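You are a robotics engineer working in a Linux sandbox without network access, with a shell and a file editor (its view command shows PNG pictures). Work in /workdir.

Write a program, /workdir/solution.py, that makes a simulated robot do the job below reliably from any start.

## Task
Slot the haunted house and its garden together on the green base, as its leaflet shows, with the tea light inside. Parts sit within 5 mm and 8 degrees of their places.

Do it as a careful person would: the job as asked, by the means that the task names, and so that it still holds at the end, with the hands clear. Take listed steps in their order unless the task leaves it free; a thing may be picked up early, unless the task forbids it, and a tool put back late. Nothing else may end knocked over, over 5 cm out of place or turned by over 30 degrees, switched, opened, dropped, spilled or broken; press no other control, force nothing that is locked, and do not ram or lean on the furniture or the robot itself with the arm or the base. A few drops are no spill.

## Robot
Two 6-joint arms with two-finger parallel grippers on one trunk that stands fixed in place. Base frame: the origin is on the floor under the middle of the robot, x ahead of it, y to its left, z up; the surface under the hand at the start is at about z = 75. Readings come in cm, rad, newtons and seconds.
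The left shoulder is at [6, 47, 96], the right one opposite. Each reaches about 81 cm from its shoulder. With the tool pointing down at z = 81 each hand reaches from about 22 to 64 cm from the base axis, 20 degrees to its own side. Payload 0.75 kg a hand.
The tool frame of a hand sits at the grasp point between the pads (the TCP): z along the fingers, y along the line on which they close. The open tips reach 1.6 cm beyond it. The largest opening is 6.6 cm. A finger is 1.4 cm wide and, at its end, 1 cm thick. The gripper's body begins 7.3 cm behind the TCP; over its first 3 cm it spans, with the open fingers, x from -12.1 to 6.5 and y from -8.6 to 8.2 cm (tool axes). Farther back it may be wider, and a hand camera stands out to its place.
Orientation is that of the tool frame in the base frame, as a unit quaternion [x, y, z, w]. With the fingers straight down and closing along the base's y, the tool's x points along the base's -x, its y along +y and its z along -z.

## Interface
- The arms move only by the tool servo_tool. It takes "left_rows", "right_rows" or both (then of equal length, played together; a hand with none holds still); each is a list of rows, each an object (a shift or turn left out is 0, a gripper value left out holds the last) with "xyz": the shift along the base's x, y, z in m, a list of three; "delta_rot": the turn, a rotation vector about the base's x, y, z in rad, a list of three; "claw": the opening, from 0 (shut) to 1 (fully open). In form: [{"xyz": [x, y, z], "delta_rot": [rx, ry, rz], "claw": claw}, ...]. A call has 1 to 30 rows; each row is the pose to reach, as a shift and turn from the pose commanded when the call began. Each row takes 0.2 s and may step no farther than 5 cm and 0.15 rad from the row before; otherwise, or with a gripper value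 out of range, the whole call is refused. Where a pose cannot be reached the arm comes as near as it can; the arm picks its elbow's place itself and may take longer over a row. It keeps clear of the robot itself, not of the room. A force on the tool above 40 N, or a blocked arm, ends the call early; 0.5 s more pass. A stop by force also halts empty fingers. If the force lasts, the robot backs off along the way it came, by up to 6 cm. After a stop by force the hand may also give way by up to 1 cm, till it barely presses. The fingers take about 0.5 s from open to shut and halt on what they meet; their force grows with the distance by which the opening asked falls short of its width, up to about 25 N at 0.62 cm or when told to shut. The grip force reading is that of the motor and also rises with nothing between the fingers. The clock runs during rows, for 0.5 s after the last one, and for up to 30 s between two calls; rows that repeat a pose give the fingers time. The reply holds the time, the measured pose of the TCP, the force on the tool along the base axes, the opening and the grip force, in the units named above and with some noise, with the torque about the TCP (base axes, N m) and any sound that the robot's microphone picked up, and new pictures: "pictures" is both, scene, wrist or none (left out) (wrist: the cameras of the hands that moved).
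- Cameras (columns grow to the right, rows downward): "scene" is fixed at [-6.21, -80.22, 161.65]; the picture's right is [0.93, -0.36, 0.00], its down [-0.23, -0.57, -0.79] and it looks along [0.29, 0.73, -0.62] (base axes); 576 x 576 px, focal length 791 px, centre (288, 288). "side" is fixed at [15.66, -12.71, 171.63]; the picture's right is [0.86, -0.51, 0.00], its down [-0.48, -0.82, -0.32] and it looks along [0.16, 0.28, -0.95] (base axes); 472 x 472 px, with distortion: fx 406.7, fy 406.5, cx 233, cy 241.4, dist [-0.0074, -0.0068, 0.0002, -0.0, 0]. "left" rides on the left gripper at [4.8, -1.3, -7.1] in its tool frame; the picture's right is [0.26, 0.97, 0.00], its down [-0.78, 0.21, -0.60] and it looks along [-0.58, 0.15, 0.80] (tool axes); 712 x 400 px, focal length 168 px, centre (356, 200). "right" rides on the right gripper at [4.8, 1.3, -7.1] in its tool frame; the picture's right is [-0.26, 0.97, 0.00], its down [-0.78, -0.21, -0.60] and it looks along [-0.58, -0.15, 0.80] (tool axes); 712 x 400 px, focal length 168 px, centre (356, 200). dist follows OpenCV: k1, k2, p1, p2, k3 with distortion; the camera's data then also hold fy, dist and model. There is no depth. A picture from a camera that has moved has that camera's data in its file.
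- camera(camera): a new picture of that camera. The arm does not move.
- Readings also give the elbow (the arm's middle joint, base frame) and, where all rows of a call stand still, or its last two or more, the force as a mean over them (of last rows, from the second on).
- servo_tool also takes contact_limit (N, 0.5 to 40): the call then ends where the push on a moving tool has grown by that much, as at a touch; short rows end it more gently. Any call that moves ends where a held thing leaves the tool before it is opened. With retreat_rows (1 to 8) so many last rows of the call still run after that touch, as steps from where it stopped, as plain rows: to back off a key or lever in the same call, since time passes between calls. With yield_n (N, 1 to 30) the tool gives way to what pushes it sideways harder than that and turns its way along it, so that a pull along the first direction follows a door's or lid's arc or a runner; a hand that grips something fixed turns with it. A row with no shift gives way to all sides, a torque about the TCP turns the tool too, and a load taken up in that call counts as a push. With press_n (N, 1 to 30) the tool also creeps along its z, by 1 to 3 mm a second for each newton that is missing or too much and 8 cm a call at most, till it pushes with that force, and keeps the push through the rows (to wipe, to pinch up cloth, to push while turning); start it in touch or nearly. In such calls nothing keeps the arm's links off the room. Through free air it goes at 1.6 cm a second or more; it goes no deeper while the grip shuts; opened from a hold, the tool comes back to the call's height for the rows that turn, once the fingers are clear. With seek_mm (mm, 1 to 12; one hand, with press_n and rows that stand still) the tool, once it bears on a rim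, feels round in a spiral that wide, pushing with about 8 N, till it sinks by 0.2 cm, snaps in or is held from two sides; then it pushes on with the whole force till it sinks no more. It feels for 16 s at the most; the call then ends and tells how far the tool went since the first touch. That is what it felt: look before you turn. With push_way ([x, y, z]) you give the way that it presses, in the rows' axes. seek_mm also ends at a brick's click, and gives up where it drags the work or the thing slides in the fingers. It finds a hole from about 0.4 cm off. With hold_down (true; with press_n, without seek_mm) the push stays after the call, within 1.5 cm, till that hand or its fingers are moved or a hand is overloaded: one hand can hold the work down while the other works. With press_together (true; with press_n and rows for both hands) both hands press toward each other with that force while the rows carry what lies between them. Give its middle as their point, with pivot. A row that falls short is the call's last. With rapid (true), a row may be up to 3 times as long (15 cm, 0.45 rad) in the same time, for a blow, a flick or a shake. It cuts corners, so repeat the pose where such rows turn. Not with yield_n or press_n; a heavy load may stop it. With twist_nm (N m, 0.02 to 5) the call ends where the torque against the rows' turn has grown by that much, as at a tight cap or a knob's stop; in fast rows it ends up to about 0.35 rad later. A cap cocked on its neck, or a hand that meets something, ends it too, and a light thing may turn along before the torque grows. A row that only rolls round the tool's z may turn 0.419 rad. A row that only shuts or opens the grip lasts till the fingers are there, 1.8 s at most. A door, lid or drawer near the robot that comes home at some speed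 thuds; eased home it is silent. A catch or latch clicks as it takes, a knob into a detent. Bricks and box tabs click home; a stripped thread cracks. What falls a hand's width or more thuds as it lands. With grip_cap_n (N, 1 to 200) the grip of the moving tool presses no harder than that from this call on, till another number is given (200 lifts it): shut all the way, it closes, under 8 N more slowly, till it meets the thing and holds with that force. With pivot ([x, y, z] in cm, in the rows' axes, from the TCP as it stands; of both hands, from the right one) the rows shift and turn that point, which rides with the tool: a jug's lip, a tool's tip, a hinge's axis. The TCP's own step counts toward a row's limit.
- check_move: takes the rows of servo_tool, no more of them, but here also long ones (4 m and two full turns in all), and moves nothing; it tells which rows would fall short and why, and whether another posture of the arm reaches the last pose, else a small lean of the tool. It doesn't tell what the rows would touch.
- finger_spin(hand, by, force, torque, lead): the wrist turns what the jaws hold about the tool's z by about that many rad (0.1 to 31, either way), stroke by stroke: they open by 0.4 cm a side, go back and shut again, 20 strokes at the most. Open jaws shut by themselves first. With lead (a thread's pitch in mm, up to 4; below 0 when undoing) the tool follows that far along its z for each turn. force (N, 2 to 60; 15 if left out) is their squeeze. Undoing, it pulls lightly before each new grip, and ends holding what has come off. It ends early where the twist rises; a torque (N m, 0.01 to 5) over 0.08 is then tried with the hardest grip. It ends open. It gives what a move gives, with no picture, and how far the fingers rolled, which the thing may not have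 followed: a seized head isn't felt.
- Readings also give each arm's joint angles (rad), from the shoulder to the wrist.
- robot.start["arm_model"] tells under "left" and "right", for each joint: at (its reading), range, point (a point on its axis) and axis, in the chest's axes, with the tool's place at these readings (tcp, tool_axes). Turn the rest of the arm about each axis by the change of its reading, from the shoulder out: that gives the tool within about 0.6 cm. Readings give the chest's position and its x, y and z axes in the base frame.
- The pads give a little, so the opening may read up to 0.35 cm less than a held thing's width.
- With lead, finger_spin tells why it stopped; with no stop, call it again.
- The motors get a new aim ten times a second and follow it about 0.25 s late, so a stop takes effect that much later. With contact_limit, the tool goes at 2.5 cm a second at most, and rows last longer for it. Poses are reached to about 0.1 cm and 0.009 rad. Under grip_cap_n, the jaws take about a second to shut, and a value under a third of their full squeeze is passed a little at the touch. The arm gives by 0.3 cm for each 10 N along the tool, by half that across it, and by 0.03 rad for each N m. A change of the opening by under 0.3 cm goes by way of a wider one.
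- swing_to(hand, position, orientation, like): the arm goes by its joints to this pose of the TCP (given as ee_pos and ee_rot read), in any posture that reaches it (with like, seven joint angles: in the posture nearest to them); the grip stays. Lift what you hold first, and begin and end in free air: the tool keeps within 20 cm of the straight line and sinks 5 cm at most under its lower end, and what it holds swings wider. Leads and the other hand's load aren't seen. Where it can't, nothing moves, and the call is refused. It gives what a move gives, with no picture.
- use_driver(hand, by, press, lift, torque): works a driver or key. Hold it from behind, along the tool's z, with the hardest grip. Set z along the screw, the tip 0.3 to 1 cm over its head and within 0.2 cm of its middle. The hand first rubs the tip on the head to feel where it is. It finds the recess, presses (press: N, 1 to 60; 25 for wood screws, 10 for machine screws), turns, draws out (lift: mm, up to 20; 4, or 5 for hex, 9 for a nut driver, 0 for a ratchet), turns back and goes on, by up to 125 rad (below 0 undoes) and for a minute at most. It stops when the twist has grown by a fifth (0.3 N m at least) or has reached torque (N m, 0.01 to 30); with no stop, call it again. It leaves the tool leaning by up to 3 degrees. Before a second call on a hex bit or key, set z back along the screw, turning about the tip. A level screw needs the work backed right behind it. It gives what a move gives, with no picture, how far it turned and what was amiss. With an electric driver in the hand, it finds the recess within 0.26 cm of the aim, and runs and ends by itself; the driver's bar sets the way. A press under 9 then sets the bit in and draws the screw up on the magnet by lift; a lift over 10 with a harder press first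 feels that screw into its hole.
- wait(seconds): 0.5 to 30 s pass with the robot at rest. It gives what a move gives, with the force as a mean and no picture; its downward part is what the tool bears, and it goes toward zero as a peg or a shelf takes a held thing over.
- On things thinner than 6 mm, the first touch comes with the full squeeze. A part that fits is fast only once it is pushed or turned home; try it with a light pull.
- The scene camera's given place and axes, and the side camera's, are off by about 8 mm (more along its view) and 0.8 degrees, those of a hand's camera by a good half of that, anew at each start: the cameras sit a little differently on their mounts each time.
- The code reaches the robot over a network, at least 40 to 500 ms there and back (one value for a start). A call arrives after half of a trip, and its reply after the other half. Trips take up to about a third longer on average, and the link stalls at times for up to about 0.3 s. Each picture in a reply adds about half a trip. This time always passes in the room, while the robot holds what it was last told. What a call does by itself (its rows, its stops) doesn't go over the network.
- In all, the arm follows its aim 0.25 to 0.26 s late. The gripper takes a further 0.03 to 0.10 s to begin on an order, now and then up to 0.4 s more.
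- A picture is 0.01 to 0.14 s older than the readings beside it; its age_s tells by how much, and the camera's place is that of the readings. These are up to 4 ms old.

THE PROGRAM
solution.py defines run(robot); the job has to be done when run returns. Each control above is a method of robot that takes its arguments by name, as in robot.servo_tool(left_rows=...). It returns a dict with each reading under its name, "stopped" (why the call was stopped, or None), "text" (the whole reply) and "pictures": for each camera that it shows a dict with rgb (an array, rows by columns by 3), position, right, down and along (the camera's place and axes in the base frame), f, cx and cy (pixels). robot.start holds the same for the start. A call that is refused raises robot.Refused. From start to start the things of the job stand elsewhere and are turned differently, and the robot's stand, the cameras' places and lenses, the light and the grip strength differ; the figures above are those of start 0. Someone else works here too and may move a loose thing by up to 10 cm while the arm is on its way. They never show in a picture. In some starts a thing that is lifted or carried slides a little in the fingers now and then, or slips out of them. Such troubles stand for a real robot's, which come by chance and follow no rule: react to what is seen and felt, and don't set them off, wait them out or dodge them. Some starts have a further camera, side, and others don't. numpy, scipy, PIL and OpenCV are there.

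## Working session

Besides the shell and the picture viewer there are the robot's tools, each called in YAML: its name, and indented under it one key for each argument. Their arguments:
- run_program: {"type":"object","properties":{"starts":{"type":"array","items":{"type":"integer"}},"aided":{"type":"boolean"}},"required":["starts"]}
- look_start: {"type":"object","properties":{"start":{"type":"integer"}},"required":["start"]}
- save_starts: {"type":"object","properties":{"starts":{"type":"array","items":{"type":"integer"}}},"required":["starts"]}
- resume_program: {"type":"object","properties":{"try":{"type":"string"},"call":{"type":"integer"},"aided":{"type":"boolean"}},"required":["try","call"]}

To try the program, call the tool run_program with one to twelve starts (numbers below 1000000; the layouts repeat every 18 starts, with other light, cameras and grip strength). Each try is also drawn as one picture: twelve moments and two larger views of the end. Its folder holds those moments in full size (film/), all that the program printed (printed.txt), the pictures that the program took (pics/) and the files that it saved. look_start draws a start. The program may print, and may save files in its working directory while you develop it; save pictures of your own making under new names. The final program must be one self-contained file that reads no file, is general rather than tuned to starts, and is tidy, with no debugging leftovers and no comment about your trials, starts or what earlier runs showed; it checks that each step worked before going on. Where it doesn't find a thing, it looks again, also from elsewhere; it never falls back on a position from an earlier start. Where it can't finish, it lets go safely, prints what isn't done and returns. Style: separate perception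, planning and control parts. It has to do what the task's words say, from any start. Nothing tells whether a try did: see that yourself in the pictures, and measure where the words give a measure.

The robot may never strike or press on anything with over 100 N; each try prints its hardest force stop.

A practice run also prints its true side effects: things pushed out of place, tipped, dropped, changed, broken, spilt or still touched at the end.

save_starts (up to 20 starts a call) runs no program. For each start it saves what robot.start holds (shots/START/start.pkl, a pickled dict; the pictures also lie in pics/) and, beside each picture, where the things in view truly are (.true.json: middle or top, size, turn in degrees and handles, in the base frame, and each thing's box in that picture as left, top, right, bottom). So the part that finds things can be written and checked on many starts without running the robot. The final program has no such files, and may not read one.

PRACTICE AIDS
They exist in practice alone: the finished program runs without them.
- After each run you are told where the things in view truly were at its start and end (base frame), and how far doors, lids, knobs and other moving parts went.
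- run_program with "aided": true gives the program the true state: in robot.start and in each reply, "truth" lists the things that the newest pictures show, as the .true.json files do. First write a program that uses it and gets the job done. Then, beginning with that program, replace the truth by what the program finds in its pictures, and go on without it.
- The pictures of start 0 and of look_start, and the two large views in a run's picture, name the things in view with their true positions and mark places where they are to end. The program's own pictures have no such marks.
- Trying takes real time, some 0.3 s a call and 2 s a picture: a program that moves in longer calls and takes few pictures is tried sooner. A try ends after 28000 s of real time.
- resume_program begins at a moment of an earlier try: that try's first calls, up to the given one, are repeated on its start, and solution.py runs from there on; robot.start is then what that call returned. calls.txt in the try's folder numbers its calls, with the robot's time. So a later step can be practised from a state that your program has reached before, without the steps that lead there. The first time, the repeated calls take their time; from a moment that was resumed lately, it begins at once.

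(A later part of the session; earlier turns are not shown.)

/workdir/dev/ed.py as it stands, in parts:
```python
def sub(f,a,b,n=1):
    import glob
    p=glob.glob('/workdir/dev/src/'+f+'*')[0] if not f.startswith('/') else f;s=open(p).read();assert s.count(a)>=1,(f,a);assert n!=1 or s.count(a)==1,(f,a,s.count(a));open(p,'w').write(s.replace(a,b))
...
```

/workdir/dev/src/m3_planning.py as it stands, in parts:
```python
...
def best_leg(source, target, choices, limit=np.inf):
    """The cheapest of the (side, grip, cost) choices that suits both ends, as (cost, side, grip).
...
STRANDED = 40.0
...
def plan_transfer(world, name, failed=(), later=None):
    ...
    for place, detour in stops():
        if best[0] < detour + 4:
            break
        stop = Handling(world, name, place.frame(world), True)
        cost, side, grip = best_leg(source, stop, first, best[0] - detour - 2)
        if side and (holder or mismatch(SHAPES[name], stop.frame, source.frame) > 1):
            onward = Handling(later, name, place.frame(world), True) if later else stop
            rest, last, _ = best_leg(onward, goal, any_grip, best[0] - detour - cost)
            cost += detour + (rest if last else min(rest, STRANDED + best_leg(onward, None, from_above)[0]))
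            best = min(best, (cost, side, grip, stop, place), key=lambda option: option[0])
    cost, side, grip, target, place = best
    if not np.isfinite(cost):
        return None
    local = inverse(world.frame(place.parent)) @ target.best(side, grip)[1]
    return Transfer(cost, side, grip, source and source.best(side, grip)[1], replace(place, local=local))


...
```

```bash
cd /workdir && cat dev/src/m5*.py
```

```text
# ==================================================================================================
# The job
# ==================================================================================================

LEAFLET_BY_RACK = pose(15.8, 23.8, -BOARD)
PUMPKINS = ("first pumpkin", "second pumpkin")
LOOSE = ("roof", "tea light", *PUMPKINS)
ATTEMPTS = 8

AT_TIPS = pose(*TIP)
GRASP_TOLERANCE = spread((0.2, 0.12, 0.15), (1.5, 3, 1.5))
PLATE_TOLERANCE = spread((0.07, 0.12, 0.22), (1.2, 1.5, 1.0))
ROUND_TOLERANCE = spread((0.08, 0.08, 0.22), (2.5, 2.5, 30))
HOVER = 0.5


def deviation(name, first, second):
    """The distance in cm and the angle in degrees between two poses of a part, apart from its symmetry."""
    shape = SHAPES[name]
    distance = np.linalg.norm(apply(first, shape.centre) - apply(second, shape.centre))
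    if shape.round:
        return distance, angle_between(first[:3, 2], second[:3, 2])
    return distance, min(np.degrees(np.linalg.norm(to_twist(inverse(first @ spin) @ second)[3:]))
                         for spin in spins(name))


class Job:
    """Puts the kit together, part by part, and checks each move in the pictures of both hands."""

    def __init__(self, robot):
        self.world = World(robot.start)
        self.arms = Arms(robot, self.world)
        self.views, self.sightings = [], {}
        self.stations, self.failed = {name: [] for name in SHAPES}, []

    # ---- Looking -----------------------------------------------------------------------------

    def look(self, *sides, focus=None):
        """Takes pictures and updates the world from them, the part in focus last."""
        world = self.world
        self.views, self.sightings = self.arms.pictures(sides), {name: [] for name in [*SHAPES, *SIDES]}
        for view in self.views:
            track(world, view, view.side)
        if "base" in world.local:
            self.sightings["base"] = track_base(world, self.views)
        for view in self.views:
            for name in [*world.things(), other(view.side)]:
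                if name not in (focus, "base") and world.parent.get(name) not in SIDES:
                    self.sightings[name].append(track(world, view, name))
        if focus:
            self.sightings[focus] = [track(world, view, focus) for view in self.views]

    def confirm(self, name):
        """Whether the newest views show a thing. One that they don't show clearly is sought in them anew."""
        world, sightings = self.world, self.sightings[name]
        return (any(sighting.clear for sighting in sightings) or
                find(world, self.views, name, world.centre(name), [(world.parent[name], world.local[name])]) or
                any(sightings))

    def look_at_load(self, name, *sides):
        """Measures how a part sits in the fingers."""
        self.check_load(name)
        self.look(*sides)
        return measure_grip(self.world, self.views, name)

    def overhead(self, side, x, y, height=104.0):
        """Takes a hand high above a spot, or as near to it as the arm reaches."""
        chain, spot = self.world.chains[side], np.array([x, y, height])
        while (joints := reachable(chain, moved(HAND_DOWN, spot))) is None:
            spot += 0.08 * (chain.forward(parking(chain))[:3, 3] - spot)
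        self.go(side, joints, MAX_GAP)

    def survey(self):
        """Finds the boards, the leaflet and the loose parts, and calibrates the arms on the way."""
        world, views = self.world, []
        for spots in (((31, 26), (31, -16)), ((44, 24), (46, -14)), ((38, 12), (36, -28)), ((30, 40), (36, -4))):
            for side, spot in reversed(list(zip(SIDES, spots))):
                self.overhead(side, *spot)
            self.look(*SIDES)
            views += self.views
            for name in BOARDS:
                if name not in world.local:
                    find(world, views[-4:], name)
            if all(name in world.local for name in BOARDS) and len(views) > 2:
                break
        else:
            raise Setback("the base and the racks were not all found")
        world.put("leaflet", None, world.frame("garden rack") @ LEAFLET_BY_RACK, spread((0.7, 0.7, 0.05), (0.1, 1, 1)))
        for view in views:
            track(world, view, "leaflet")
        for name in LOOSE:
            find(world, views[-4:], name)
        for name in LOOSE:
            if name not in world.local:
                self.search(name)

    def inspect(self, name, spot):
        """Looks at a spot from two sides with a free hand, and searches it for a thing."""
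        world, views = self.world, []
        free = [side for side in SIDES if not world.held(side)]
        for side in sorted(free * 2, key=lambda side: np.linalg.norm(world.chains[side].shoulder - spot)):
            taken = [world.frame(eye(view.side), view)[:3, 3] for view in views]
            if len(views) < 2 and (joints := search_viewpoint(world, side, spot, taken)) is not None:
                self.go(side, joints, MAX_GAP)
                self.look(side)
                views += self.views
        guesses = [(world.parent[name], world.local[name])] if name in world.local else []
        guesses += [*self.stations[name][-2:], *([RACKED[name]] if name in RACKED else [])]
        return bool(views) and find(world, views, name, spot, guesses)

    def search(self, name, last=None):
        """Looks for a thing where it last was, and then all over the bench. Returns whether it is found."""
        world = self.world
        spots = [apply(world.frame(board), (x, y, 0)) for board, x, y in (
            ("garden rack", -12, 0), ("garden rack", 12, 12), ("garden rack", 9, -8), ("garden rack", -8, -10),
            ("base", 12, 7), ("base", -4, 0), ("wall rack", 9, 0), ("wall rack", -9, 0))]
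        if last is not None:
            spots = [last, *sorted(spots, key=lambda spot: np.linalg.norm((spot - last)[:2]))]
        return any(self.inspect(name, spot) for spot in spots)

    # ---- Moving ------------------------------------------------------------------------------

    def go(self, side, joints, gap=None):
        """Takes an arm through free air to these joints; the other arm makes way if it has to."""
        world = self.world
        if joints is None:
            raise Setback("the place is out of reach")
        traveller = Traveller(world, side, gap)
        unhindered = Traveller(world, side, gap, with_other_arm=False).clearance(joints)
        stations = traveller.route(joints) if traveller.clearance(joints) >= min(unhindered, FREE) else None
        if stations is None:
            self.park(other(side))
            stations = Traveller(world, side, gap).route(joints)
        if stations is None or not self.arms.travel(side, stations, gap):
            raise Setback("the arm did not get through")

    def park(self, side):
        stations = Traveller(self.world, side).route(parking(self.world.chains[side]))
        if stations is None or not self.arms.travel(side, stations):
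            raise Setback("the arm could not make way")

    def make_room(self, side, tool):
        """Sends the other arm off if it is near a pose that this one is about to take."""
        world, joints = self.world, self.world.chains[side].solve(tool)
        if joints is None:
            raise Setback("the place is out of reach")
        obstacles = Obstacles(world.supposing(side, joints), other(side))
        if obstacles.clearance(world.true_joints(other(side)), world.gaps[other(side)]) < FREE - 0.5:
            self.park(other(side))

    def withdraw(self, side, least=0.0, slanting=False):
        """Lifts a hand into free air, straight up or slanting away from what is near."""
        world = self.world
        start, traveller = world.frame(side), Traveller(world, side, with_other_arm=False)
        joints = traveller.free_above(start, least, traveller.slant(start) if slanting else 0)
        if joints is not None:
            top = world.chains[side].forward(joints)
            if top[2, 3] - start[2, 3] > 0.2:
                self.arms.line(side, top)

    def in_fingers(self, name):
        world = self.world
        return world.parent[name] in SIDES and world.gaps[world.parent[name]] > max(SHAPES[name].width - 0.9, 0.07)

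    def check_load(self, name):
        if not self.in_fingers(name):
            raise Setback("it is not in the fingers")

    # ---- Taking ------------------------------------------------------------------------------

    def take(self, name, transfer):
        """Brings the fingers round a part, shuts them and lifts it clear."""
        world, arms, side = self.world, self.arms, transfer.side
        source, centre = world.frame(name), world.centre(name)
        planned = transfer.source @ transfer.grip

        def tool():
            if SHAPES[name].round:
                return moved(planned, world.centre(name) - centre)
            return world.frame(name) @ inverse(source) @ planned

        def watch_part():
            if world.parent[name] is None:
                lay(world, name, world.frame(name), 0.2, 2)
            self.look(side, focus=name)
            if not self.confirm(name):
                raise Setback("it is not where it was")
            distance, angle = deviation(name, world.frame(name), source)
            if distance > 1.0 or angle > 14:
                raise Setback("it lies otherwise than it did")

        self.make_room(side, planned)
        self.go(side, Traveller(world, side, opening(name), False).free_above(planned, 2), opening(name))
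        watch_part()
        top = apply(world.frame(name), SHAPES[name].corners)[:, 2].max() - apply(tool(), TIP)[2]
        arms.settle(side, moved(tool(), (top + 0.6) * UP), AT_TIPS, 2 * GRASP_TOLERANCE, 3)
        if not arms.line(side, tool(), 0.5, contact_limit=15):
            raise Setback("the fingers met something")
        if world.parent[name] is None:
            watch_part()
        if arms.settle(side, tool(), AT_TIPS, GRASP_TOLERANCE) > 3:
            raise Setback("the fingers did not get round it")
        self.stations[name].append((world.parent[name], world.local[name]))
        arms.grip(side, 0)
        self.enter_grip(name, side)
        self.check_load(name)
        arms.line(side, moved(world.frame(side), 1.6 * UP), 0.4)
        self.withdraw(side)

    def enter_grip(self, name, side):
        """Notes that the fingers hold a part, which they have drawn into their middle."""
        world = self.world
        world.attach(name, side)
        middle = SHAPES[name].centre if SHAPES[name].round else pinch_frame(world, name)[:3, 3] * [0, 1, 1]
        world.local[name] = moved(world.local[name], [0, -apply(world.local[name], middle)[1], 0])
        world.loosen(name, spread((0.1, 0.04, 0.1), (1.5, 3, 1.5)), pinch_frame(world, name))

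    # ---- Putting -----------------------------------------------------------------------------

    def put(self, name, side, place):
        """Carries the held part to a place, lines it up, lowers it in and lets it go."""
        world, arms = self.world, self.arms
        traveller, clear, slant = Traveller(world, side, with_other_arm=False), place.entry + 1.0, 0

        def tool(height):
            shift = height * UP + max(height - clear, 0) * slant
            return moved(place.frame(world), shift) @ inverse(world.local[name])

        slant = traveller.slant(tool(clear))
        self.make_room(side, tool(0))
        self.go(side, traveller.free_above(tool(clear), 1, slant))
        self.check_load(name)
        self.watch(name, side, [tool(place.entry + HOVER), tool(0)])
        for attempt in range(4):
            self.line_up(name, side, place, tool)
            self.lower(name, side, place, (0.85 if place.final else 0.4) + 0.3 * attempt)
            if self.sits(name, side, place):
                return self.release(name, side, place)
            arms.relax(side)
            arms.line(side, moved(world.frame(side), (clear - self.height(name, place)) * UP), 0.5)
        raise Setback("it does not go in")

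    def watch(self, name, side, tools):
        """Brings the other hand's camera to where it sees a held part at the first of these tool poses."""
        world, helper = self.world, other(side)
        postures = [world.chains[side].solve(tool) for tool in tools]
        if any(joints is None for joints in postures):
            raise Setback("the place is out of reach")
        twins, obstacles = [world.supposing(side, joints) for joints in postures], Obstacles(world, helper)
        for twin in twins:
            obstacles.add_arm(twin, side)
        for joints in best_viewpoints(twins[0], helper, name, obstacles)[:4]:
            stations = Traveller(world, helper, MAX_GAP).route(joints)
            if stations is not None and self.arms.travel(helper, stations, MAX_GAP):
                return
        self.park(helper)

    def height(self, name, place):
        return self.world.frame(name)[2, 3] - place.frame(self.world)[2, 3]

    def line_up(self, name, side, place, tool):
        """Brings the part to just above its entry, by turns of looking and correcting."""
        world, arms, shape, chain = self.world, self.arms, SHAPES[name], self.world.chains[side]
        tolerance = (ROUND_TOLERANCE if shape.round else PLATE_TOLERANCE) * (1 if place.entry else 2)
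        board, before = "base" if place.final else place.parent, place.frame(world)
        for attempt in range(5):
            if not self.look_at_load(name, *([side] if attempt % 2 else [other(side), side])) and attempt > 1:
                raise Setback("it is not seen in the fingers")
            if not self.confirm(board):
                self.search(board, world.centre(board))
            if np.linalg.norm((place.frame(world) - before)[:3, 3]) > 1.5:
                raise Setback("its place has moved")
            if (entering := chain.solve(tool(place.entry))) is None:
                raise Setback("the place is out of reach")
            aim, foot = chain.forward(chain.swung(entering, HOVER)), world.local[name] @ pose(z=shape.foot[1])
            miss = arms.miss(side, aim, foot)
            if np.linalg.norm(miss[:2]) > 0.7 or np.abs(miss / tolerance)[3:].max() > 4:
                arms.settle(side, tool(max(self.height(name, place), place.entry + 1.0)), foot, 3 * tolerance, 2)
            if arms.settle(side, aim, foot, tolerance, 5, place.entry > 0) < 1.5 and np.abs(miss / tolerance).max() < 4:
                return

    def lower(self, name, side, place, push):
        """Lowers the part straight down till it goes no further, aiming `push` cm beyond where it is."""
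        for _ in range(3):
            above = self.height(name, place) - place.entry
            if above < 0.2 or not self.arms.dip(side, above + 0.2, contact_limit=8):
                break
        start, top = self.world.frame(side), self.height(name, place)
        height = aimed = top
        while aimed > -push:
            guided = 1.2 < height < place.entry - 0.7
            aimed = max(height - (min(2.5, height - 0.3) if guided else max(push, 0.85)), -push)
            free = self.arms.line(side, moved(start, (aimed - top) * UP), 0.4, True, contact_limit=5 + 12 * push)
            self.check_load(name)
            before, height = height, self.height(name, place)
            if not free or before - height < 0.12:
                return

    def sits(self, name, side, place):
        """Whether the held part is home. The push may have shifted the base a little."""
        world = self.world
        world.loosen("base", spread((0.05, 0.05, 0.005), (0.01, 0.01, 0.2)))
        self.look_at_load(name, other(side), side)
        distance, angle = deviation(name, world.frame(name), place.frame(world))
        return self.height(name, place) < 0.3 and distance < 0.65 and angle < (14 if SHAPES[name].round else 8)

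    def release(self, name, side, place):
        """Opens the fingers, draws them off and checks that the part stays."""
        world, arms = self.world, self.arms
        board = "base" if place.final else place.parent
        seat = world.within(place.parent, board) @ place.local
        self.stations[name].append((board, seat))
        arms.relax(side)
        arms.grip(side, opening(name, releasing=True))
        world.put(name, board, seat, spread(0.15, 4 if SHAPES[name].round else 2))
        self.withdraw(side, 1.0, slanting=True)
        self.look(other(side), side, focus=name)
        if not self.confirm(name):
            raise Setback("it did not stay where it was put")
        if place.final and self.in_place(name):
            world.put(name, board, seat, SEATED)

    # ---- The steps ---------------------------------------------------------------------------

    def in_place(self, name):
        if name not in self.world.local or self.world.parent[name] in SIDES:
            return False
        distance, angle = deviation(name, self.world.within(name, "base"), STEPS[name])
        return distance < 0.42 and angle < 7

    def advance(self, name, aside=False):
        """Moves a part one leg on: to its place, to where it can be gripped anew, or aside."""
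        world = self.world
        if world.parent[name] not in SIDES:
            transfer = plan_transfer(world, name, self.failed, aside and built_up(world, name))
            if transfer is None:
                raise Setback("no grip was found for it")
            self.failed.append((transfer.side, transfer.grip))
            self.take(name, transfer)
        self.look_at_load(name, world.parent[name])
        transfer = plan_transfer(world, name, (), aside and built_up(world, name))
        if transfer is None:
            raise Setback("no way was found to put it down")
        self.put(name, transfer.side, transfer.place)
        self.failed.clear()

    def recover(self, name):
        """Lifts the hands clear and finds out where a part is. Returns whether that is known."""
        world, last = self.world, None
        held = name in world.local and self.in_fingers(name)
        if name in world.local:
            last = world.centre(name)
            if world.parent[name] in SIDES and not held:
                last[2] = ground(world, last)[0]
                world.forget(name)
        for side in SIDES:
            self.withdraw(side)
        return held or self.search(name, last) or self.search(name)

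    def fit(self, name, unsure=False, aside=False):
        """Takes a part to its place or aside, and starts afresh after a setback. Returns whether it got there."""
        self.failed.clear()
        for _ in range(ATTEMPTS):
            try:
                if (unsure or name not in self.world.local or name in PUMPKINS) and not self.recover(name):
                    print(f"{name}: it was not found")
                    break
                if not self.in_place(name):
                    self.advance(name, aside)
                if aside or self.in_place(name):
                    return True
                unsure = False
            except Setback as setback:
                print(f"{name}: {setback}")
                unsure = True
        self.let_go(name)
        return False

    def review(self, names):
        """Looks at the house from several sides. Returns those of the parts that don't show in their places."""
        world, sightings, taken = self.world, {name: [] for name in names}, []
        for side in SIDES * 2:
            joints = search_viewpoint(world, side, apply(world.frame("base"), (0, 0, 5)), taken, (22, 27))
            if joints is not None:
                self.go(side, joints, MAX_GAP)
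                self.look(side)
                taken.append(world.frame(eye(side))[:3, 3])
                for name in names:
                    sightings[name] += self.sightings[name]
        return [name for name in names if name != "tea light" and not any(sightings[name])]

    def pair_pumpkins(self):
        """Gives the left hole to the pumpkin that lies nearer to the left arm."""
        world = self.world
        if all(name in world.local for name in PUMPKINS):
            first, second = (np.linalg.norm(world.centre(name) - world.chains["left"].shoulder) for name in PUMPKINS)
            if second < first:
                world.swap(*PUMPKINS)

    def let_go(self, name):
        """Sets a part that is still held down on a free spot."""
        world, arms = self.world, self.arms
        if name in world.local and (side := world.parent[name]) in SIDES:
            with contextlib.suppress(Setback):
                for place in spare_ground(world, name, most=1)[:1]:
                    spot = moved(world.frame(side), place.frame(world)[:3, 3] - world.frame(name)[:3, 3])
                    self.go(side, Traveller(world, side, with_other_arm=False).free_above(spot, 2))
            lowest = apply(world.frame(name), SHAPES[name].corners)[:, 2].min()
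            arms.line(side, moved(world.frame(side), (TABLE_Z - lowest) * UP), 0.5, contact_limit=8)
            arms.grip(side, opening(name, releasing=True))
            world.attach(name, None)
            self.withdraw(side, 1.0)

    def run(self):
        world, done = self.world, []
        try:
            self.survey()
            self.pair_pumpkins()
            for name in PUMPKINS:
                if name in world.local and hemmed_in(world, name):
                    self.fit(name, aside=True)
            for name in STEPS:
                if NEEDS.get(name) in (None, *done) and self.fit(name):
                    done.append(name)
            for name in self.review(done):
                print(f"{name}: it does not show in its place")
                done.remove(name)
                if NEEDS.get(name) in (None, *done) and self.fit(name, unsure=True):
                    done.append(name)
            for side in SIDES:
                self.park(side)
        except Setback as setback:
            print(setback)
        left = [name for name in STEPS if name not in done]
        print("Not done: " + ", ".join(left) if left else "All parts are in their places.")


def run(robot):
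    Job(robot).run()
```

```bash
cd /workdir && cat dev/devblock.py dev/hooks.py dev/fake.py dev/p4.py dev/p2.py dev/build.py dev/ed.py dev/eng.py dev/truth.py
```

```text
# ---- development hooks ----
import os, pickle, time, json, traceback
np.set_printoptions(precision=2, suppress=True, linewidth=200)
_CFG = json.load(open('/workdir/dev/cfg.json'))
_S = dict(n=0, t=0, log=[], looks=[], truth=None, cpu=0)
def say(*a): print(f"[{_S['n']} {_S['t']:.0f}s]", *a, flush=True)
class _Robot:
    def __init__(s, robot): s.r = robot; s.start = robot.start; s.Refused = robot.Refused
    def __getattr__(s, name):
        def call(**k):
            rep = getattr(s.r, name)(**k); _S['n'] += 1; _S['t'] = rep.get('time_s', _S['t'])
            if rep.get('truth'): _S['truth'] = rep['truth']
            _S['log'].append(dict(n=_S['n'], name=name, args=k, **{a: b for a, b in rep.items() if a != 'pictures'}))
            if rep.get('stopped'): say('   STOP', str(rep['stopped'])[:110])
            t = rep.get('text', '')
            for line in t.split('\n'):
                if 'sound' in line.lower() or 'short' in line.lower() or 'heard' in line.lower(): say('   TEXT', line[:200])
            return rep
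        return call
def _snap(w):
    return {k: copy.copy(v) for k, v in w.__dict__.items() if k != 'chains'}
_track0 = track
def track(world, view, name):
    r = _track0(world, view, name)
    view.__dict__.setdefault('seen', {})[name] = (round(float(r.amount)), round(float(r.share), 2))
    return r
_pictures0 = Arms.pictures
def _pictures(self, sides):
    views = _pictures0(self, sides)
    _S['looks'].append(dict(n=_S['n'], before=_snap(self.world), views=[(v.side, cv2.imencode('.png', self.reply['pictures'][v.side]['rgb'])[1]) for v in views], truth=self.reply.get('truth')))
    return views
Arms.pictures = _pictures
def _rel(T): return f"{T[:3,3]} {np.degrees(to_twist(T)[3:])}"
def _logged(f, held):
    def g(self, *a, **k):
        _S['depth'] = _S.get('depth', 0) + 1
        try: r = f(self, *a, **k)
        finally: _S['depth'] -= 1
        if _S['depth'] or not _S['looks']: return r
        w = self.world; L = _S['looks'][-1]; focus = a[0] if held else k.get('focus')
        L.update(after=_snap(w), focus=focus, seen=[dict(v.seen) for v in self.views])
        with open('looks.pkl', 'ab') as o: pickle.dump(L, o)
        _S['looks'].clear()
        msg = ' | '.join(f"{v.side[0]}: base {v.seen.get('base')}" + (f" F {v.seen.get(focus)}" if focus else '') for v in self.views)
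        if focus and focus in w.local:
            msg += f"  in base {_rel(w.within(focus, 'base'))}"
            if w.parent[focus] in SIDES: msg += f" tip {pinch_frame(w, focus)[:3,3]} lean {angle_between(w.local[focus][:3,2], -UP):.0f} {r}"
        bad = [(v.side[0], n, s) for v in self.views for n, s in v.seen.items() if s[0] > 35 and s[1] < 0.35 and n != focus]
        say('   look', msg, bad or '')
        return r
    return g
Job.look = _logged(Job.look, False); Job.look_at_load = _logged(Job.look_at_load, True)
_find0 = find
def find(world, views, name, *a, **k):
    t = time.process_time(); r = _find0(world, views, name, *a, **k)
    say('   find', name, len(views), r, f"{world.parent[name]} {_rel(world.frame(name))} tilt {angle_between(world.frame(name)[:3,2], UP):.0f}" if r else '', f"{time.process_time() - t:.1f}s")
    return r
def _wrap(cls, name, show=lambda *a, **k: '', after=None):
    f = getattr(cls, name, None)
    if f is None: return
    def g(self, *a, **k):
        if show: say(name, show(self, *a, **k))
        r = f(self, *a, **k)
        if after: say(' ', name, '->', after(self, r, *a, **k))
        return r
    setattr(cls, name, g)
exec(open('/workdir/dev/hooks.py').read())
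def run(robot):
    R = _Robot(robot); job = Job(R); steps = list(STEPS); t0 = time.process_time()
    fit0 = job.fit
    def fit(name, *a, **k):
        if _CFG.get('only') and name not in _CFG['only']: return job.in_place(name)
        if _CFG.get('state') and job.in_place(name): return True
        pickle.dump(dict(world=_snap(job.world), aim=job.arms.aim, play=job.arms.play, extra={k: v for k, v in job.__dict__.items() if k not in ('world', 'arms', 'views', 'sightings', 'fit', 'survey', 'pair_pumpkins')}), open(f"state_{_S['n']}.pkl", 'wb'))
        say('=====', name); return fit0(name, *a, **k)
    job.fit = fit
    if _CFG.get('state'):
        st = pickle.load(open(_CFG['state'], 'rb')); job.world.__dict__.update(st['world']); job.world.read(robot.start)
        job.arms.aim, job.arms.play = st['aim'], st['play']; job.__dict__.update(st['extra']); job.survey = job.pair_pumpkins = lambda: None
        _S['n'] = int(_CFG['state'].split('_')[-1][:-4])
    try: job.run()
    except Exception: traceback.print_exc(file=__import__('sys').stdout)
    finally:
        pickle.dump(_S['log'], open('log.pkl', 'wb')); say('cpu', time.process_time() - t0)
        pickle.dump(_snap(job.world), open('end.pkl', 'wb'))
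_wrap(Job, 'take', lambda s, n, t: f"{n} {t.side} lean {angle_between((t.source @ t.grip)[:3,2], -UP):.0f} pinch {apply(t.grip, TIP)} at {t.source[:3,3]} tilt {angle_between(t.source[:3,2], UP):.0f} -> {t.place.parent} {t.place.final}")
_wrap(Job, 'put', lambda s, n, side, p: f"{n} {side} {p.parent} {p.final} {p.local[:3,3]}")
_wrap(Job, 'sits', None, lambda s, r, n, side, p: f"{r} h {s.height(n, p):.2f} {np.array(deviation(n, s.world.frame(n), p.frame(s.world)))}")
_wrap(Job, 'search', lambda s, *a: a)
_wrap(Job, 'survey', lambda s: '', lambda s, r: '\n'.join(f"{n} {_rel(s.world.frame(n))}" for n in s.world.things() if n not in RACKED) + f"\n{ {k: np.degrees(v) for k, v in s.world.offset.items()} }")
_wrap(Job, 'park', lambda s, a: a)
_wrap(Arms, 'grip', None, lambda s, r, side, gap: f"{gap:.2f} gap {s.world.gaps[side]} force {s.reply[side + '_gripper_force']}")
_settle0 = Arms.settle
def _settle(s, side, tool, about, *a, **k):
    n = _S['n']; r = _settle0(s, side, tool, about, *a, **k); m = s.miss(side, tool, about)
    say(f"    settle {_S['n'] - n} calls -> {r:.1f} {m[:3]} {np.degrees(m[3:])}"); return r
Arms.settle = _settle
_line0 = Arms.line
def _line(s, side, tool, *b, **k):
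    a = s.world.frame(side); r = _line0(s, side, tool, *b, **k)
    if k or not r: say(f"    line {r} asked {tool[:3,3] - a[:3,3]} got {s.world.frame(side)[:3,3] - a[:3,3]} force {s.reply[side + '_wrist_force']} gap {s.world.gaps[side]}")
    return r
Arms.line = _line
"""kinematic stand-in: no pictures; the world is its own truth"""
import sys;sys.path.insert(0,'dev')
import eng
from eng import *
from truth import truth
model=pickle.load(open('runs/006_start6/log.pkl','rb'))[0]['arm_model']
class Fake:
    class Refused(Exception): pass
    def __init__(s,k):
        s.start=pickle.load(open(f'shots/{k}/start.pkl','rb'));s.start['arm_model']=model
        s.ch={a:Chain(model[a],np.array([0,0,96.])) for a in SIDES}
        s.q={a:np.array(s.start[a+'_joint angles'])[Chain.JOINTS] for a in SIDES};s.c={a:s.q[a].copy() for a in SIDES}
        s.gap={a:6.6 for a in SIDES};s.calls=0;s.rows=0;s.pics=0;s.job=None;s.minclear=9;s.floor=None
    def servo_tool(s,pictures=None,contact_limit=None,**rows):
        s.calls+=1;w=s.job.world
        for key,rs in rows.items():
            a=key[:-5];T0=s.ch[a].forward(s.c[a]);last=T0;assert 1<=len(rs)<=30;s.rows+=len(rs)
            for r in rs:
                T=moved(T0,100*np.array(r['xyz']));T[:3,:3]=Rotation.from_rotvec(r.get('delta_rot',[0,0,0])).as_matrix()@T0[:3,:3]
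                st=to_twist(inverse(last)@T);assert np.linalg.norm(st[:3])<5 and np.linalg.norm(st[3:])<.15,st;last=T
                c=s.ch[a].solve(T);assert c is not None
                if np.abs(c-s.c[a]).max()>.5: print('   JUMP',a,c,s.c[a])
                s.c[a]=c;q=np.clip(s.q[a],c-DEAD_BAND,c+DEAD_BAND)
                n=w.held(a)
                if n and s.floor is not None and (s.ch[a].forward(q)@w.local[n])[2,3]<s.floor-.05: pass
                else: s.q[a]=q
                if 'claw' in r: s.gap[a]=r['claw']*6.6 if r['claw']>0 else s.width
            if pictures: s.pics+=1
        rep={'stopped':None,'pictures':{a:None for a in SIDES}}
        for a in SIDES: rep[a+'_joint angles']=np.insert(s.q[a],2,0);rep[a+'_finger_gap']=s.gap[a]
        return rep
def layout(k):
    T=truth(k);g=lambda n:[t for t in T if n in t['name']];L={}
    l=g('lawn')[0];L['base']=pose(*l['centre'][:2],76.5,yaw=l['yaw']+90)
    L['wall rack']=pose(g('rear')[0]['centre'][0]-10.5,g('rear')[0]['centre'][1],76.5);L['garden rack']=G=pose(g('moon')[0]['centre'][0]-8.8,g('moon')[0]['centre'][1],76.5)
    L['roof']=pose(l['centre'][0]+16,l['centre'][1]+4,75+EAVES,yaw=90+l['yaw']+90)
    L['tea light']=pose(G[0,3]+8,G[1,3]+15,75)
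    for n,p in zip(('first pumpkin','second pumpkin'),sorted(g('pump'),key=lambda p:np.hypot(p['centre'][0]-6,p['centre'][1]-47))):
        tip=0 if p['tilt']<10 else 48 if p['tilt']<80 else 110
        L[n]=moved(resting(SHAPES[n],tip,p['yaw']),[*p['centre'][:2],75])
    return L
def layall(w,n,T):
    r=contents(w,n);lay(w,n,T)
    for p,pl in r.items(): w.put(p,n,pl,IN_SLOT)
def main(k):
    R=Fake(k);J=Job(R);R.job=J;L=layout(k);w=J.world
    eng.track=lambda *a:Sighting(50,1)
    def find(world,views,name,around=None,guesses=()):
        if name not in world.local: layall(world,name,L[name])
        return True
    eng.find=find
    put0=Job.put;take0=Job.take
    def put(name,side,place):
        R.floor=place.frame(w)[2,3];print(f'   put {name} {side}',place.parent,place.final,'' if place.final else place.local[:3,3])
        try: put0(J,name,side,place)
        finally: R.floor=None
        L[name]=w.frame(name)
    def take(name,tr):
        R.width=SHAPES[name].width;T=tr.source@tr.grip
        print(f'   take {name} {tr.side} lean {angle_between(T[:3,2],-UP):.0f} stretch {stretch(w.chains[tr.side],T):.2f}',w.chains[tr.side].solve(T),'pinch',apply(tr.grip,TIP))
        take0(J,name,tr)
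    J.put=put;J.take=take
    t=time.time();J.survey()
    for n in STEPS:
        t1=time.time();c=R.calls,R.rows,R.pics
        ok=J.fit(n);print(k,n,ok,'cpu %.1f'%(time.time()-t1),'calls',R.calls-c[0],'rows',R.rows-c[1],'pics',R.pics-c[2],flush=True)
    print('TOTAL',k,time.time()-t,R.calls,R.rows,R.pics)
if __name__=='__main__':
    for k in sys.argv[1:]: main(int(k))
"""random pumpkin poses: plan cost"""
import sys;sys.path.insert(0,'dev')
from p2 import *
def chain(w,n,tag):
    out=''
    for leg in range(4):
        t=time.time();tr=plan_transfer(w,n);t=time.time()-t
        if tr is None: return out+f' NONE {t:.0f}s'
        A=tr.source@tr.grip;B=tr.place.frame(w)@tr.grip;ch=w.chains[tr.side]
        cl=[Obstacles(w,tr.side,n,False).clearances(ch.solve(T),opening(n,r)) for T,r in((A,False),(B,True))]
        out+=f" | {tr.cost:.0f} {tr.side[0]} {'F' if tr.place.final else tr.place.parent[0]} lean {angle_between(A[:3,2],-UP):.0f},{angle_between(B[:3,2],-UP):.0f} cl {np.minimum(cl[0],9).round(1)} {np.minimum(cl[1][2],9):.1f} {t:.0f}s"
        if tr.place.final: return out
        w.put(n,tr.place.parent,tr.place.local,IN_SLOT)
    return out+' LOOP'
if __name__=='__main__':
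  for a in sys.argv[1:]:
    k,*r=a.split(':');k=int(k);n='first pumpkin'
    w=staged(k,'tea light')
    if r: c=w.centre(n);lay(w,n,moved(resting(SHAPES[n],int(r[0]),int(r[1])),[*c[:2],75]))
    t=time.time();h=hemmed_in(w,n);t=time.time()-t
    if h:
        tr=plan_transfer(w,n,later=built_up(w,n));print('  aside',tr.side,tr.cost,tr.place.parent,tr.place.local[:3,3],angle_between(tr.place.local[:3,2],UP));w.put(n,tr.place.parent,tr.place.local,IN_SLOT)
    print(a,h,'%.0fs'%t,chain(built_up(w,n),n,a),flush=True)
import sys;sys.path.insert(0,'dev')
from fake import *
def staged(k,upto):
    R=Fake(k);w=World(R.start);L=layout(k)
    for n,T in L.items(): layall(w,n,T)
    w.put('leaflet',None,w.frame('garden rack')@LEAFLET_BY_RACK,ON_TABLE)
    for n in STEPS:
        if n==upto: break
        w.put(n,'base',STEPS[n],IN_SLOT)
    return w
def ends(w,n):
    o=[]
    for T,tk in((w.frame(n),True),(w.frame('base')@STEPS[n],False)):
        H=Handling(w,n,T,tk)
        for s in SIDES: o.append(min(H.best(s,g)[0]+c for g,c in grips(n)))
    return np.array(o)
if __name__=='__main__':
  for k in map(int,sys.argv[1:]):
    print('layout',k)
    for n in list(STEPS)[6:]:
      w=staged(k,n)
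      for leg in range(4):
        t=time.time();tr=plan_transfer(w,n);t=time.time()-t
        if tr is None: print('  ',n,'NONE',ends(w,n));break
        A=tr.source@tr.grip;B=tr.place.frame(w)@tr.grip;ch=w.chains[tr.side]
        cl=[Obstacles(w,tr.side,n,False).clearance(ch.solve(T),opening(n,r)) for T,r in((A,False),(B,True))]
        lean=[angle_between(T[:3,2],-UP) for T in(A,B)]
        if (leg or not tr.place.final or max(lean)>37 or min(cl)<.45 or max(stretch(ch,A),stretch(ch,B))>.972):
            print('  ',leg,n,tr.side,'final' if tr.place.final else f'RELAY {tr.place.parent} {tr.place.local[:3,3]}','lean',np.array(lean),'stretch %.3f %.3f'%(stretch(ch,A),stretch(ch,B)),'clear',np.array(cl),apply(tr.grip,TIP),'%.1fs'%t,flush=True)
        if tr.place.final: break
        w.put(n,tr.place.parent,tr.place.local,IN_SLOT)
"""build.py [dev] [only=a,b] [state=path]"""
import glob,sys,json
src=''.join(open(f).read() for f in sorted(glob.glob('/workdir/dev/src/m*.py')))
cfg=dict(a.split('=') for a in sys.argv[1:] if '=' in a)
if 'only' in cfg: cfg['only']=cfg['only'].split(',')
if 'dev' in sys.argv:
    src+=open('/workdir/dev/devblock.py').read().replace("json.load(open('/workdir/dev/cfg.json'))",repr(cfg)).replace("exec(open('/workdir/dev/hooks.py').read())",open('/workdir/dev/hooks.py').read())
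compile(src,'solution.py','exec');open('/workdir/solution.py','w').write(src);print(len(src.split('\n')),'lines',cfg)
def sub(f,a,b,n=1):
    import glob
    p=glob.glob('/workdir/dev/src/'+f+'*')[0] if not f.startswith('/') else f;s=open(p).read();assert s.count(a)>=1,(f,a);assert n!=1 or s.count(a)==1,(f,a,s.count(a));open(p,'w').write(s.replace(a,b))
def between(f,a,b,new):
    import glob
    p=glob.glob('/workdir/dev/src/'+f+'*')[0];s=open(p).read();assert s.count(a)==1,(a,s.count(a));i=s.index(a);j=s.index(b,i+1) if b else len(s);open(p,'w').write(s[:i]+new+s[j:])
"""import helper: builds the modules into one namespace"""
import glob,os,sys,pickle,time,json
_d=os.path.dirname(os.path.abspath(__file__))
for _f in sorted(glob.glob(_d+'/src/m*.py')): exec(compile(open(_f).read(),_f,'exec'))
sys.path.insert(0,_d)
from mont import mont
np.set_printoptions(precision=2,suppress=True,linewidth=200)
def overlay(world,view,names,scale=2,crop=None,wire=True):
    im=cv2.resize(np.ascontiguousarray(np.clip(view.rgb[...,::-1],0,255)).astype(np.uint8),None,fx=scale,fy=scale,interpolation=cv2.INTER_CUBIC)
    for n in names:
        if n not in world.local and n not in SIDES: continue
        e=visible_edges(world,view,n)
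        if not len(e.pixel): continue
        pl,ft=edge_candidates(view,e,3);m=(ft*np.exp(-.5*(pl/.55)**2)).sum(1);m=m/(m+CLUTTER)
        for p,k in zip(e.pixel,m):
            c=(0,255,0) if k>.6 else (0,255,255) if k>.3 else (0,0,255)
            x,y=((p+.5)*scale-.5);cv2.circle(im,(int(round(x*4)),int(round(y*4))),4 if scale>2 else 2,c,-1,shift=2)
    if crop: im=im[crop[1]*scale:crop[3]*scale,crop[0]*scale:crop[2]*scale]
    return np.ascontiguousarray(im)
def synth(world,view):
    px=np.stack(np.meshgrid(np.arange(712),np.arange(400)),-1).reshape(-1,2).astype(float)
    i,m,r,_=render(view,world.frame(eye(view.side),view),world.scene(view),px,1)
    return np.clip(shaded(m,r),0,255).reshape(400,712,3)[...,::-1].astype(np.uint8)
def world6(log):
    w=World({s:Chain(log[0]['arm_model'][s],np.array([0,0,96.])) for s in SIDES});w.read(log[0])
    w.offset={'left': np.array([-0.0068, -0.0053, 0.0074, 0.0222, -0.01, -0.0952]), 'right': np.array([-0.007, 0.0088, -0.0125, -0.0005, 0.0246, 0.0586])}
    for s,m in (('left',((-.56,.04,.01),(.3,-.35,.02))),('right',((-.27,.21,.34),(.31,-.49,0)))):
        T=CAMERA_MOUNT[s].copy();T[:3,3]+=m[0];T[:3,:3]=Rotation.from_rotvec(np.radians(m[1])).as_matrix()@T[:3,:3]
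        w.put(eye(s),s,T,spread(.1,.2));w.cov[w.index[s],w.index[s]]=np.eye(6)*.004**2
    w.put('base',None,pose(28.4,16.5,76.5),spread((.05,.05,.02),(.05,.05,.3)))
    w.put('wall rack',None,pose(32,39.5,76.5),spread((.05,.05,.02),(.05,.05,.1)))
    w.put('garden rack',None,pose(34.6,-9,76.5),spread((.05,.05,.02),(.05,.05,.1)))
    for n,(r,T) in RACKED.items(): w.put(n,r,T,IN_SLOT)
    w.put('roof',None,pose(43.8,20.3,75+EAVES),ON_TABLE)
    w.put('tea light',None,pose(44,6.7,75),ON_TABLE)
    w.put('first pumpkin',None,pose(34.2,-20.6,75+PEG),spread(.2,3))
    w.put('leaflet',None,pose(50,14,75),spread((1,1,.05),(.1,1,2)))
    return w
import json,glob,numpy as np
def truth(k):
    T={}
    for f in glob.glob(f'/workdir/shots/{k}/pics/*.true.json'):
        for t in json.load(open(f))['things']: T[(t['name'],tuple(t['centre']))]=t
    return list(T.values())
if __name__=='__main__':
    for k in range(18):
        T=truth(k);g=lambda n:[t for t in T if n in t['name']]
        print(k,[(t['centre'][:2],t['yaw']) for t in g('lawn')],[t['centre'][:2] for t in g('rear')],[t['centre'][:2] for t in g('moon')],[(t['centre'],t['yaw'],t['tilt']) for t in g('pumpkin')])
    print(set(t['name'] for k in range(18) for t in truth(k)))
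```

View /workdir/start0/pics/000_side.png

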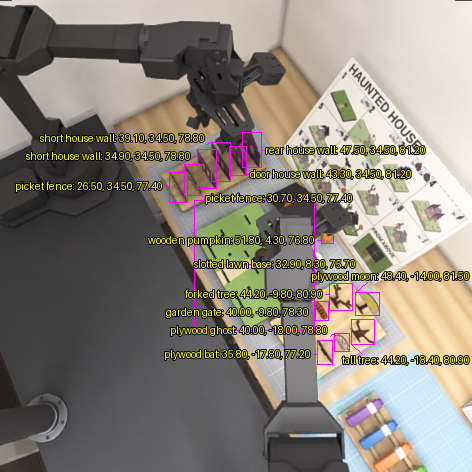

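```bash
cd /workdir && cat dev/o1.txt dev/o2.txt; python3 dev/truth.py; ls runs/011_start19 runs/012_start6 | head -60
```

```text
5:110:0 False 2s  | 97 r g lean 48,48 cl [0.4 9.  0.7] 2.3 2s | 22 r g lean 34,34 cl [0.7 9.  1.2] 3.3 4s | 81 r g lean 34,34 cl [0.7 9.  2.7] 1.9 3s | 22 r g lean 29,33 cl [0.7 9.  1.7] 3.4 5s LOOP
5:110:-20 False 2s  | 117 r g lean 41,20 cl [0.1 9.  0.4] 1.5 2s | 22 r b lean 11,11 cl [0.8 9.  3. ] 1.3 5s | 23 r g lean 2,2 cl [0.9 9.  1.3] 3.2 5s | 23 r g lean 2,2 cl [0.9 9.  3.2] 3.4 6s LOOP
5:110:20 False 2s  | 90 r g lean 43,43 cl [0.7 9.  0.8] 3.6 2s | 23 r g lean 20,42 cl [0.7 9.  1.6] 4.7 5s | 17 r b lean 12,12 cl [0.8 9.  2.2] 1.6 4s | 4 l F lean 21,27 cl [0.8 2.8 1.7] 1.2 1s
5:110:90 False 1s  NONE 0s
5:110:135 False 0s  NONE 0s
5:48:0 False 6s  | 37 r b lean 44,42 cl [0.2 9.  0.9] 2.5 6s | 7 l F lean 3,45 cl [0.9 9.  1.1] 1.4 1s
5:48:180 False 4s  | 40 r b lean 41,41 cl [0.2 9.  0.5] 3.5 4s | 4 l F lean 21,27 cl [0.8 2.8 1.7] 1.2 1s
5:48:90 False 4s  | 47 r b lean 40,50 cl [0.5 9.  0.4] 1.3 4s | 4 l F lean 21,27 cl [0.8 2.8 1.7] 1.2 1s
5:110:180 False 4s  | 37 r b lean 43,26 cl [0.4 9.  0.6] 1.4 4s | 7 l F lean 3,45 cl [0.9 9.  1.1] 1.4 1s
  aside left 27.18720334561207 garden rack [-8.3  -0.24  0.66] 48.00000000010319
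11 True 9s  | 5 l F lean 21,27 cl [0.8 5.2 1.6] 1.2 0s
0 False 1s  | 13 l F lean 27,27 cl [1.2 9.  0.4] 1.2 1s
3 False 5s  | 18 l F lean 27,27 cl [1.2 0.1 5.8] 1.2 7s
4 False 5s  | 19 r g lean 36,12 cl [1.2 9.  1.2] 2.9 5s | 4 l F lean 21,27 cl [0.8 2.9 2.4] 1.2 1s
6:48:5 False 5s  | 17 l F lean 30,18 cl [0.7 1.4 2.4] 0.8 5s
13 False 1s  | 6 l F lean 27,27 cl [0.5 6.5 1.6] 1.2 1s
1:48:45 False 6s  | 17 r b lean 12,12 cl [0.8 6.6 2.3] 1.6 6s | 4 l F lean 21,27 cl [0.8 1.4 1.7] 1.2 1s
7:110:0 False 12s  | 26 r g lean 29,33 cl [0.7 7.6 7.7] 4.9 8s | 11 r F lean 3,45 cl [0.9 9.  2.8] 1.1 0s
7:110:90 False 10s  | 26 r g lean 29,33 cl [0.7 3.3 2. ] 5.1 12s | 11 r F lean 3,45 cl [0.9 9.  2.8] 1.1 0s
7:110:180 False 10s  | 26 r g lean 29,33 cl [0.7 0.9 7.7] 4.9 7s | 11 r F lean 3,45 cl [0.9 9.  2.8] 1.1 0s
7:110:270 False 10s  | 27 r g lean 38,24 cl [0.7 3.3 4.4] 4.7 9s | 11 r F lean 3,45 cl [0.9 9.  2.8] 1.1 0s
0 [([32.9, 8.3], -92.0)] [[47.5, 34.5]] [[48.4, -14.0]] [([51.8, 4.3, 76.8], -88.0, 0), ([26.4, -21.0, 76.8], 132.0, 0)]
1 [([42.5, 10.5], -97.0)] [[57.5, 34.5]] [[58.4, -14.0]] [([31.2, -24.6, 76.3], 67.0, 48), ([54.1, -24.5, 76.8], -38.0, 0)]
2 [([37.9, 10.9], -84.0)] [[52.5, 34.5]] [[53.4, -14.0]] [([56.2, -25.8, 76.8], -94.0, 0), ([29.0, -15.8, 76.8], 98.0, 0)]
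3 [([32.7, 16.2], -88.0)] [[47.5, 39.5]] [[48.4, -9.0]] [([24.1, -15.5, 76.8], -108.0, 0), ([47.6, -19.3, 76.3], 131.0, 48)]
4 [([37.5, 14.0], -86.0)] [[52.5, 39.5]] [[53.4, -9.0]] [([60.2, -10.7, 76.8], -122.0, 0), ([56.4, 0.5, 76.8], 57.0, 0)]
5 [([42.6, 12.0], -90.0)] [[57.5, 34.5]] [[58.4, -14.0]] [([65.3, -23.5, 76.4], -99.0, 47), ([63.6, -8.0, 76.3], -96.0, 104)]
6 [([28.4, 16.5], -90.0)] [[42.5, 39.5]] [[43.4, -9.0]] [([19.9, -4.2, 76.3], 129.0, 48), ([34.2, -20.6, 76.8], 35.0, 0)]
7 [([37.3, 11.3], -84.0)] [[52.5, 34.5]] [[53.4, -14.0]] [([56.9, -24.1, 76.8], 4.0, 0), ([29.4, -14.9, 76.4], -94.0, 116)]
8 [([31.6, 10.4], -93.0)] [[47.5, 34.5]] [[48.4, -14.0]] [([24.5, -12.8, 76.8], 52.0, 0), ([56.2, -15.9, 76.3], -75.0, 48)]
9 [([37.6, 12.9], -95.0)] [[52.5, 34.5]] [[53.4, -14.0]] [([36.5, -23.7, 76.8], -168.0, 0), ([30.9, -10.6, 76.8], -56.0, 0)]
10 [([32.2, 11.8], -95.0)] [[47.5, 34.5]] [[48.4, -14.0]] [([28.1, -25.5, 76.3], 158.0, 48), ([24.9, -16.0, 76.8], 86.0, 0)]
11 [([33.2, 10.8], -92.0)] [[47.5, 34.5]] [[48.4, -14.0]] [([34.7, -23.6, 76.8], 166.0, 0), ([47.9, 3.9, 76.8], 13.0, 0)]
12 [([37.1, 15.4], -89.0)] [[52.5, 39.5]] [[53.4, -9.0]] [([29.0, -3.6, 76.8], 111.0, 0), ([29.1, -13.7, 76.8], 129.0, 0)]
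13 [([31.8, 18.9], -88.0)] [[47.5, 39.5]] [[48.4, -9.0]] [([27.1, -1.8, 76.8], 121.0, 0), ([26.5, -13.3, 76.8], -136.0, 0)]
14 [([41.3, 11.5], -91.0)] [[57.5, 34.5]] [[58.4, -14.0]] [([53.3, -24.8, 76.8], -154.0, 0), ([33.6, -14.9, 76.8], 108.0, 0)]
15 [([31.5, 13.3], -90.0)] [[47.5, 34.5]] [[48.4, -14.0]] [([48.2, -26.0, 76.8], 152.0, 0), ([39.8, -25.9, 76.8], 125.0, 0)]
16 [([43.7, 9.0], -89.0)] [[57.5, 34.5]] [[58.4, -14.0]] [([34.3, -9.9, 76.8], -151.0, 0), ([32.4, -17.7, 76.8], -64.0, 0)]
17 [([38.4, 11.5], -90.0)] [[52.5, 34.5]] [[53.4, -14.0]] [([57.3, -20.6, 76.8], -59.0, 0), ([29.1, -12.5, 76.8], -85.0, 0)]
{'plywood ghost', 'forked tree', 'short house wall', 'garden gate', 'plywood bat', 'wooden pumpkin', 'slotted lawn base', 'rear house wall', 'picket fence', 'plywood gravestone', 'door house wall', 'plywood moon', 'tall tree'}
runs/011_start19:
calls.txt
end.pkl
film
film.png
log.pkl
looks.pkl
pics
printed.txt
solution.py
state_110.pkl
state_138.pkl
state_18.pkl
state_184.pkl
state_217.pkl
state_245.pkl
state_305.pkl
state_400.pkl
state_463.pkl
state_559.pkl
state_601.pkl
state_628.pkl
state_702.pkl
state_72.pkl
state_769.pkl
state_818.pkl
state_856.pkl

runs/012_start6:
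calls.txt
film
film.png
pics
printed.txt
probe.pkl
solution.py
```

```bash
cd /workdir && python3 - <<'E'
import sys;sys.path.insert(0,'dev')
from ed import *
sub('m3',"cost += detour + (rest if last else min(rest, STRANDED + best_leg(onward, None, from_above)[0]))","cost += detour + (rest if last else STRANDED + best_leg(onward, None, from_above)[0])")
E
(python3 dev/p4.py 5:110:0 5:110:-20 5:110:20 > dev/o1.txt 2>&1 &) ; python3 dev/p4.py 5:110:10 5:110:-40 5:110:45 5:48:-10 > dev/o2.txt 2>&1; sleep 5; cat dev/o1.txt dev/o2.txt
```

```text
5:110:0 False 2s  | 97 r g lean 48,48 cl [0.4 9.  0.7] 2.3 2s | 22 r b lean 29,33 cl [0.7 9.  1.7] 2.3 5s | 7 l F lean 3,45 cl [0.9 9.  1.1] 1.4 1s
5:110:-20 False 2s  | 117 r g lean 41,20 cl [0.1 9.  0.4] 1.5 2s | 22 r b lean 38,24 cl [0.7 9.  2.7] 2.2 5s | 7 l F lean 3,45 cl [0.9 9.  1.1] 1.4 1s
5:110:20 False 2s  | 90 r g lean 43,43 cl [0.7 9.  0.8] 3.6 2s | 23 r b lean 29,33 cl [0.7 9.  1.3] 2.4 4s | 7 l F lean 3,45 cl [0.9 9.  1.1] 1.4 1s
5:110:10 False 2s  | 104 r g lean 44,43 cl [0. 9. 1.] 3.6 2s | 23 r b lean 29,33 cl [0.7 9.  1.3] 2.4 5s | 7 l F lean 3,45 cl [0.9 9.  1.1] 1.4 1s
5:110:-40 False 2s  | 108 r g lean 41,20 cl [0.1 9.  1.1] 1.5 2s | 22 r b lean 38,24 cl [0.7 9.  2.7] 2.2 5s | 7 l F lean 3,45 cl [0.9 9.  1.1] 1.4 1s
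5:110:45 False 2s  | 111 r g lean 43,43 cl [0.4 9.  0.1] 3.6 1s | 23 r b lean 29,33 cl [0.7 9.  1.3] 2.4 4s | 7 l F lean 3,45 cl [0.9 9.  1.1] 1.4 0s
5:48:-10 False 2s  | 63 r b lean 40,50 cl [0.2 9.  0.1] 2.4 2s | 6 l F lean 3,45 cl [0.9 9.  1.5] 1.5 0s
```

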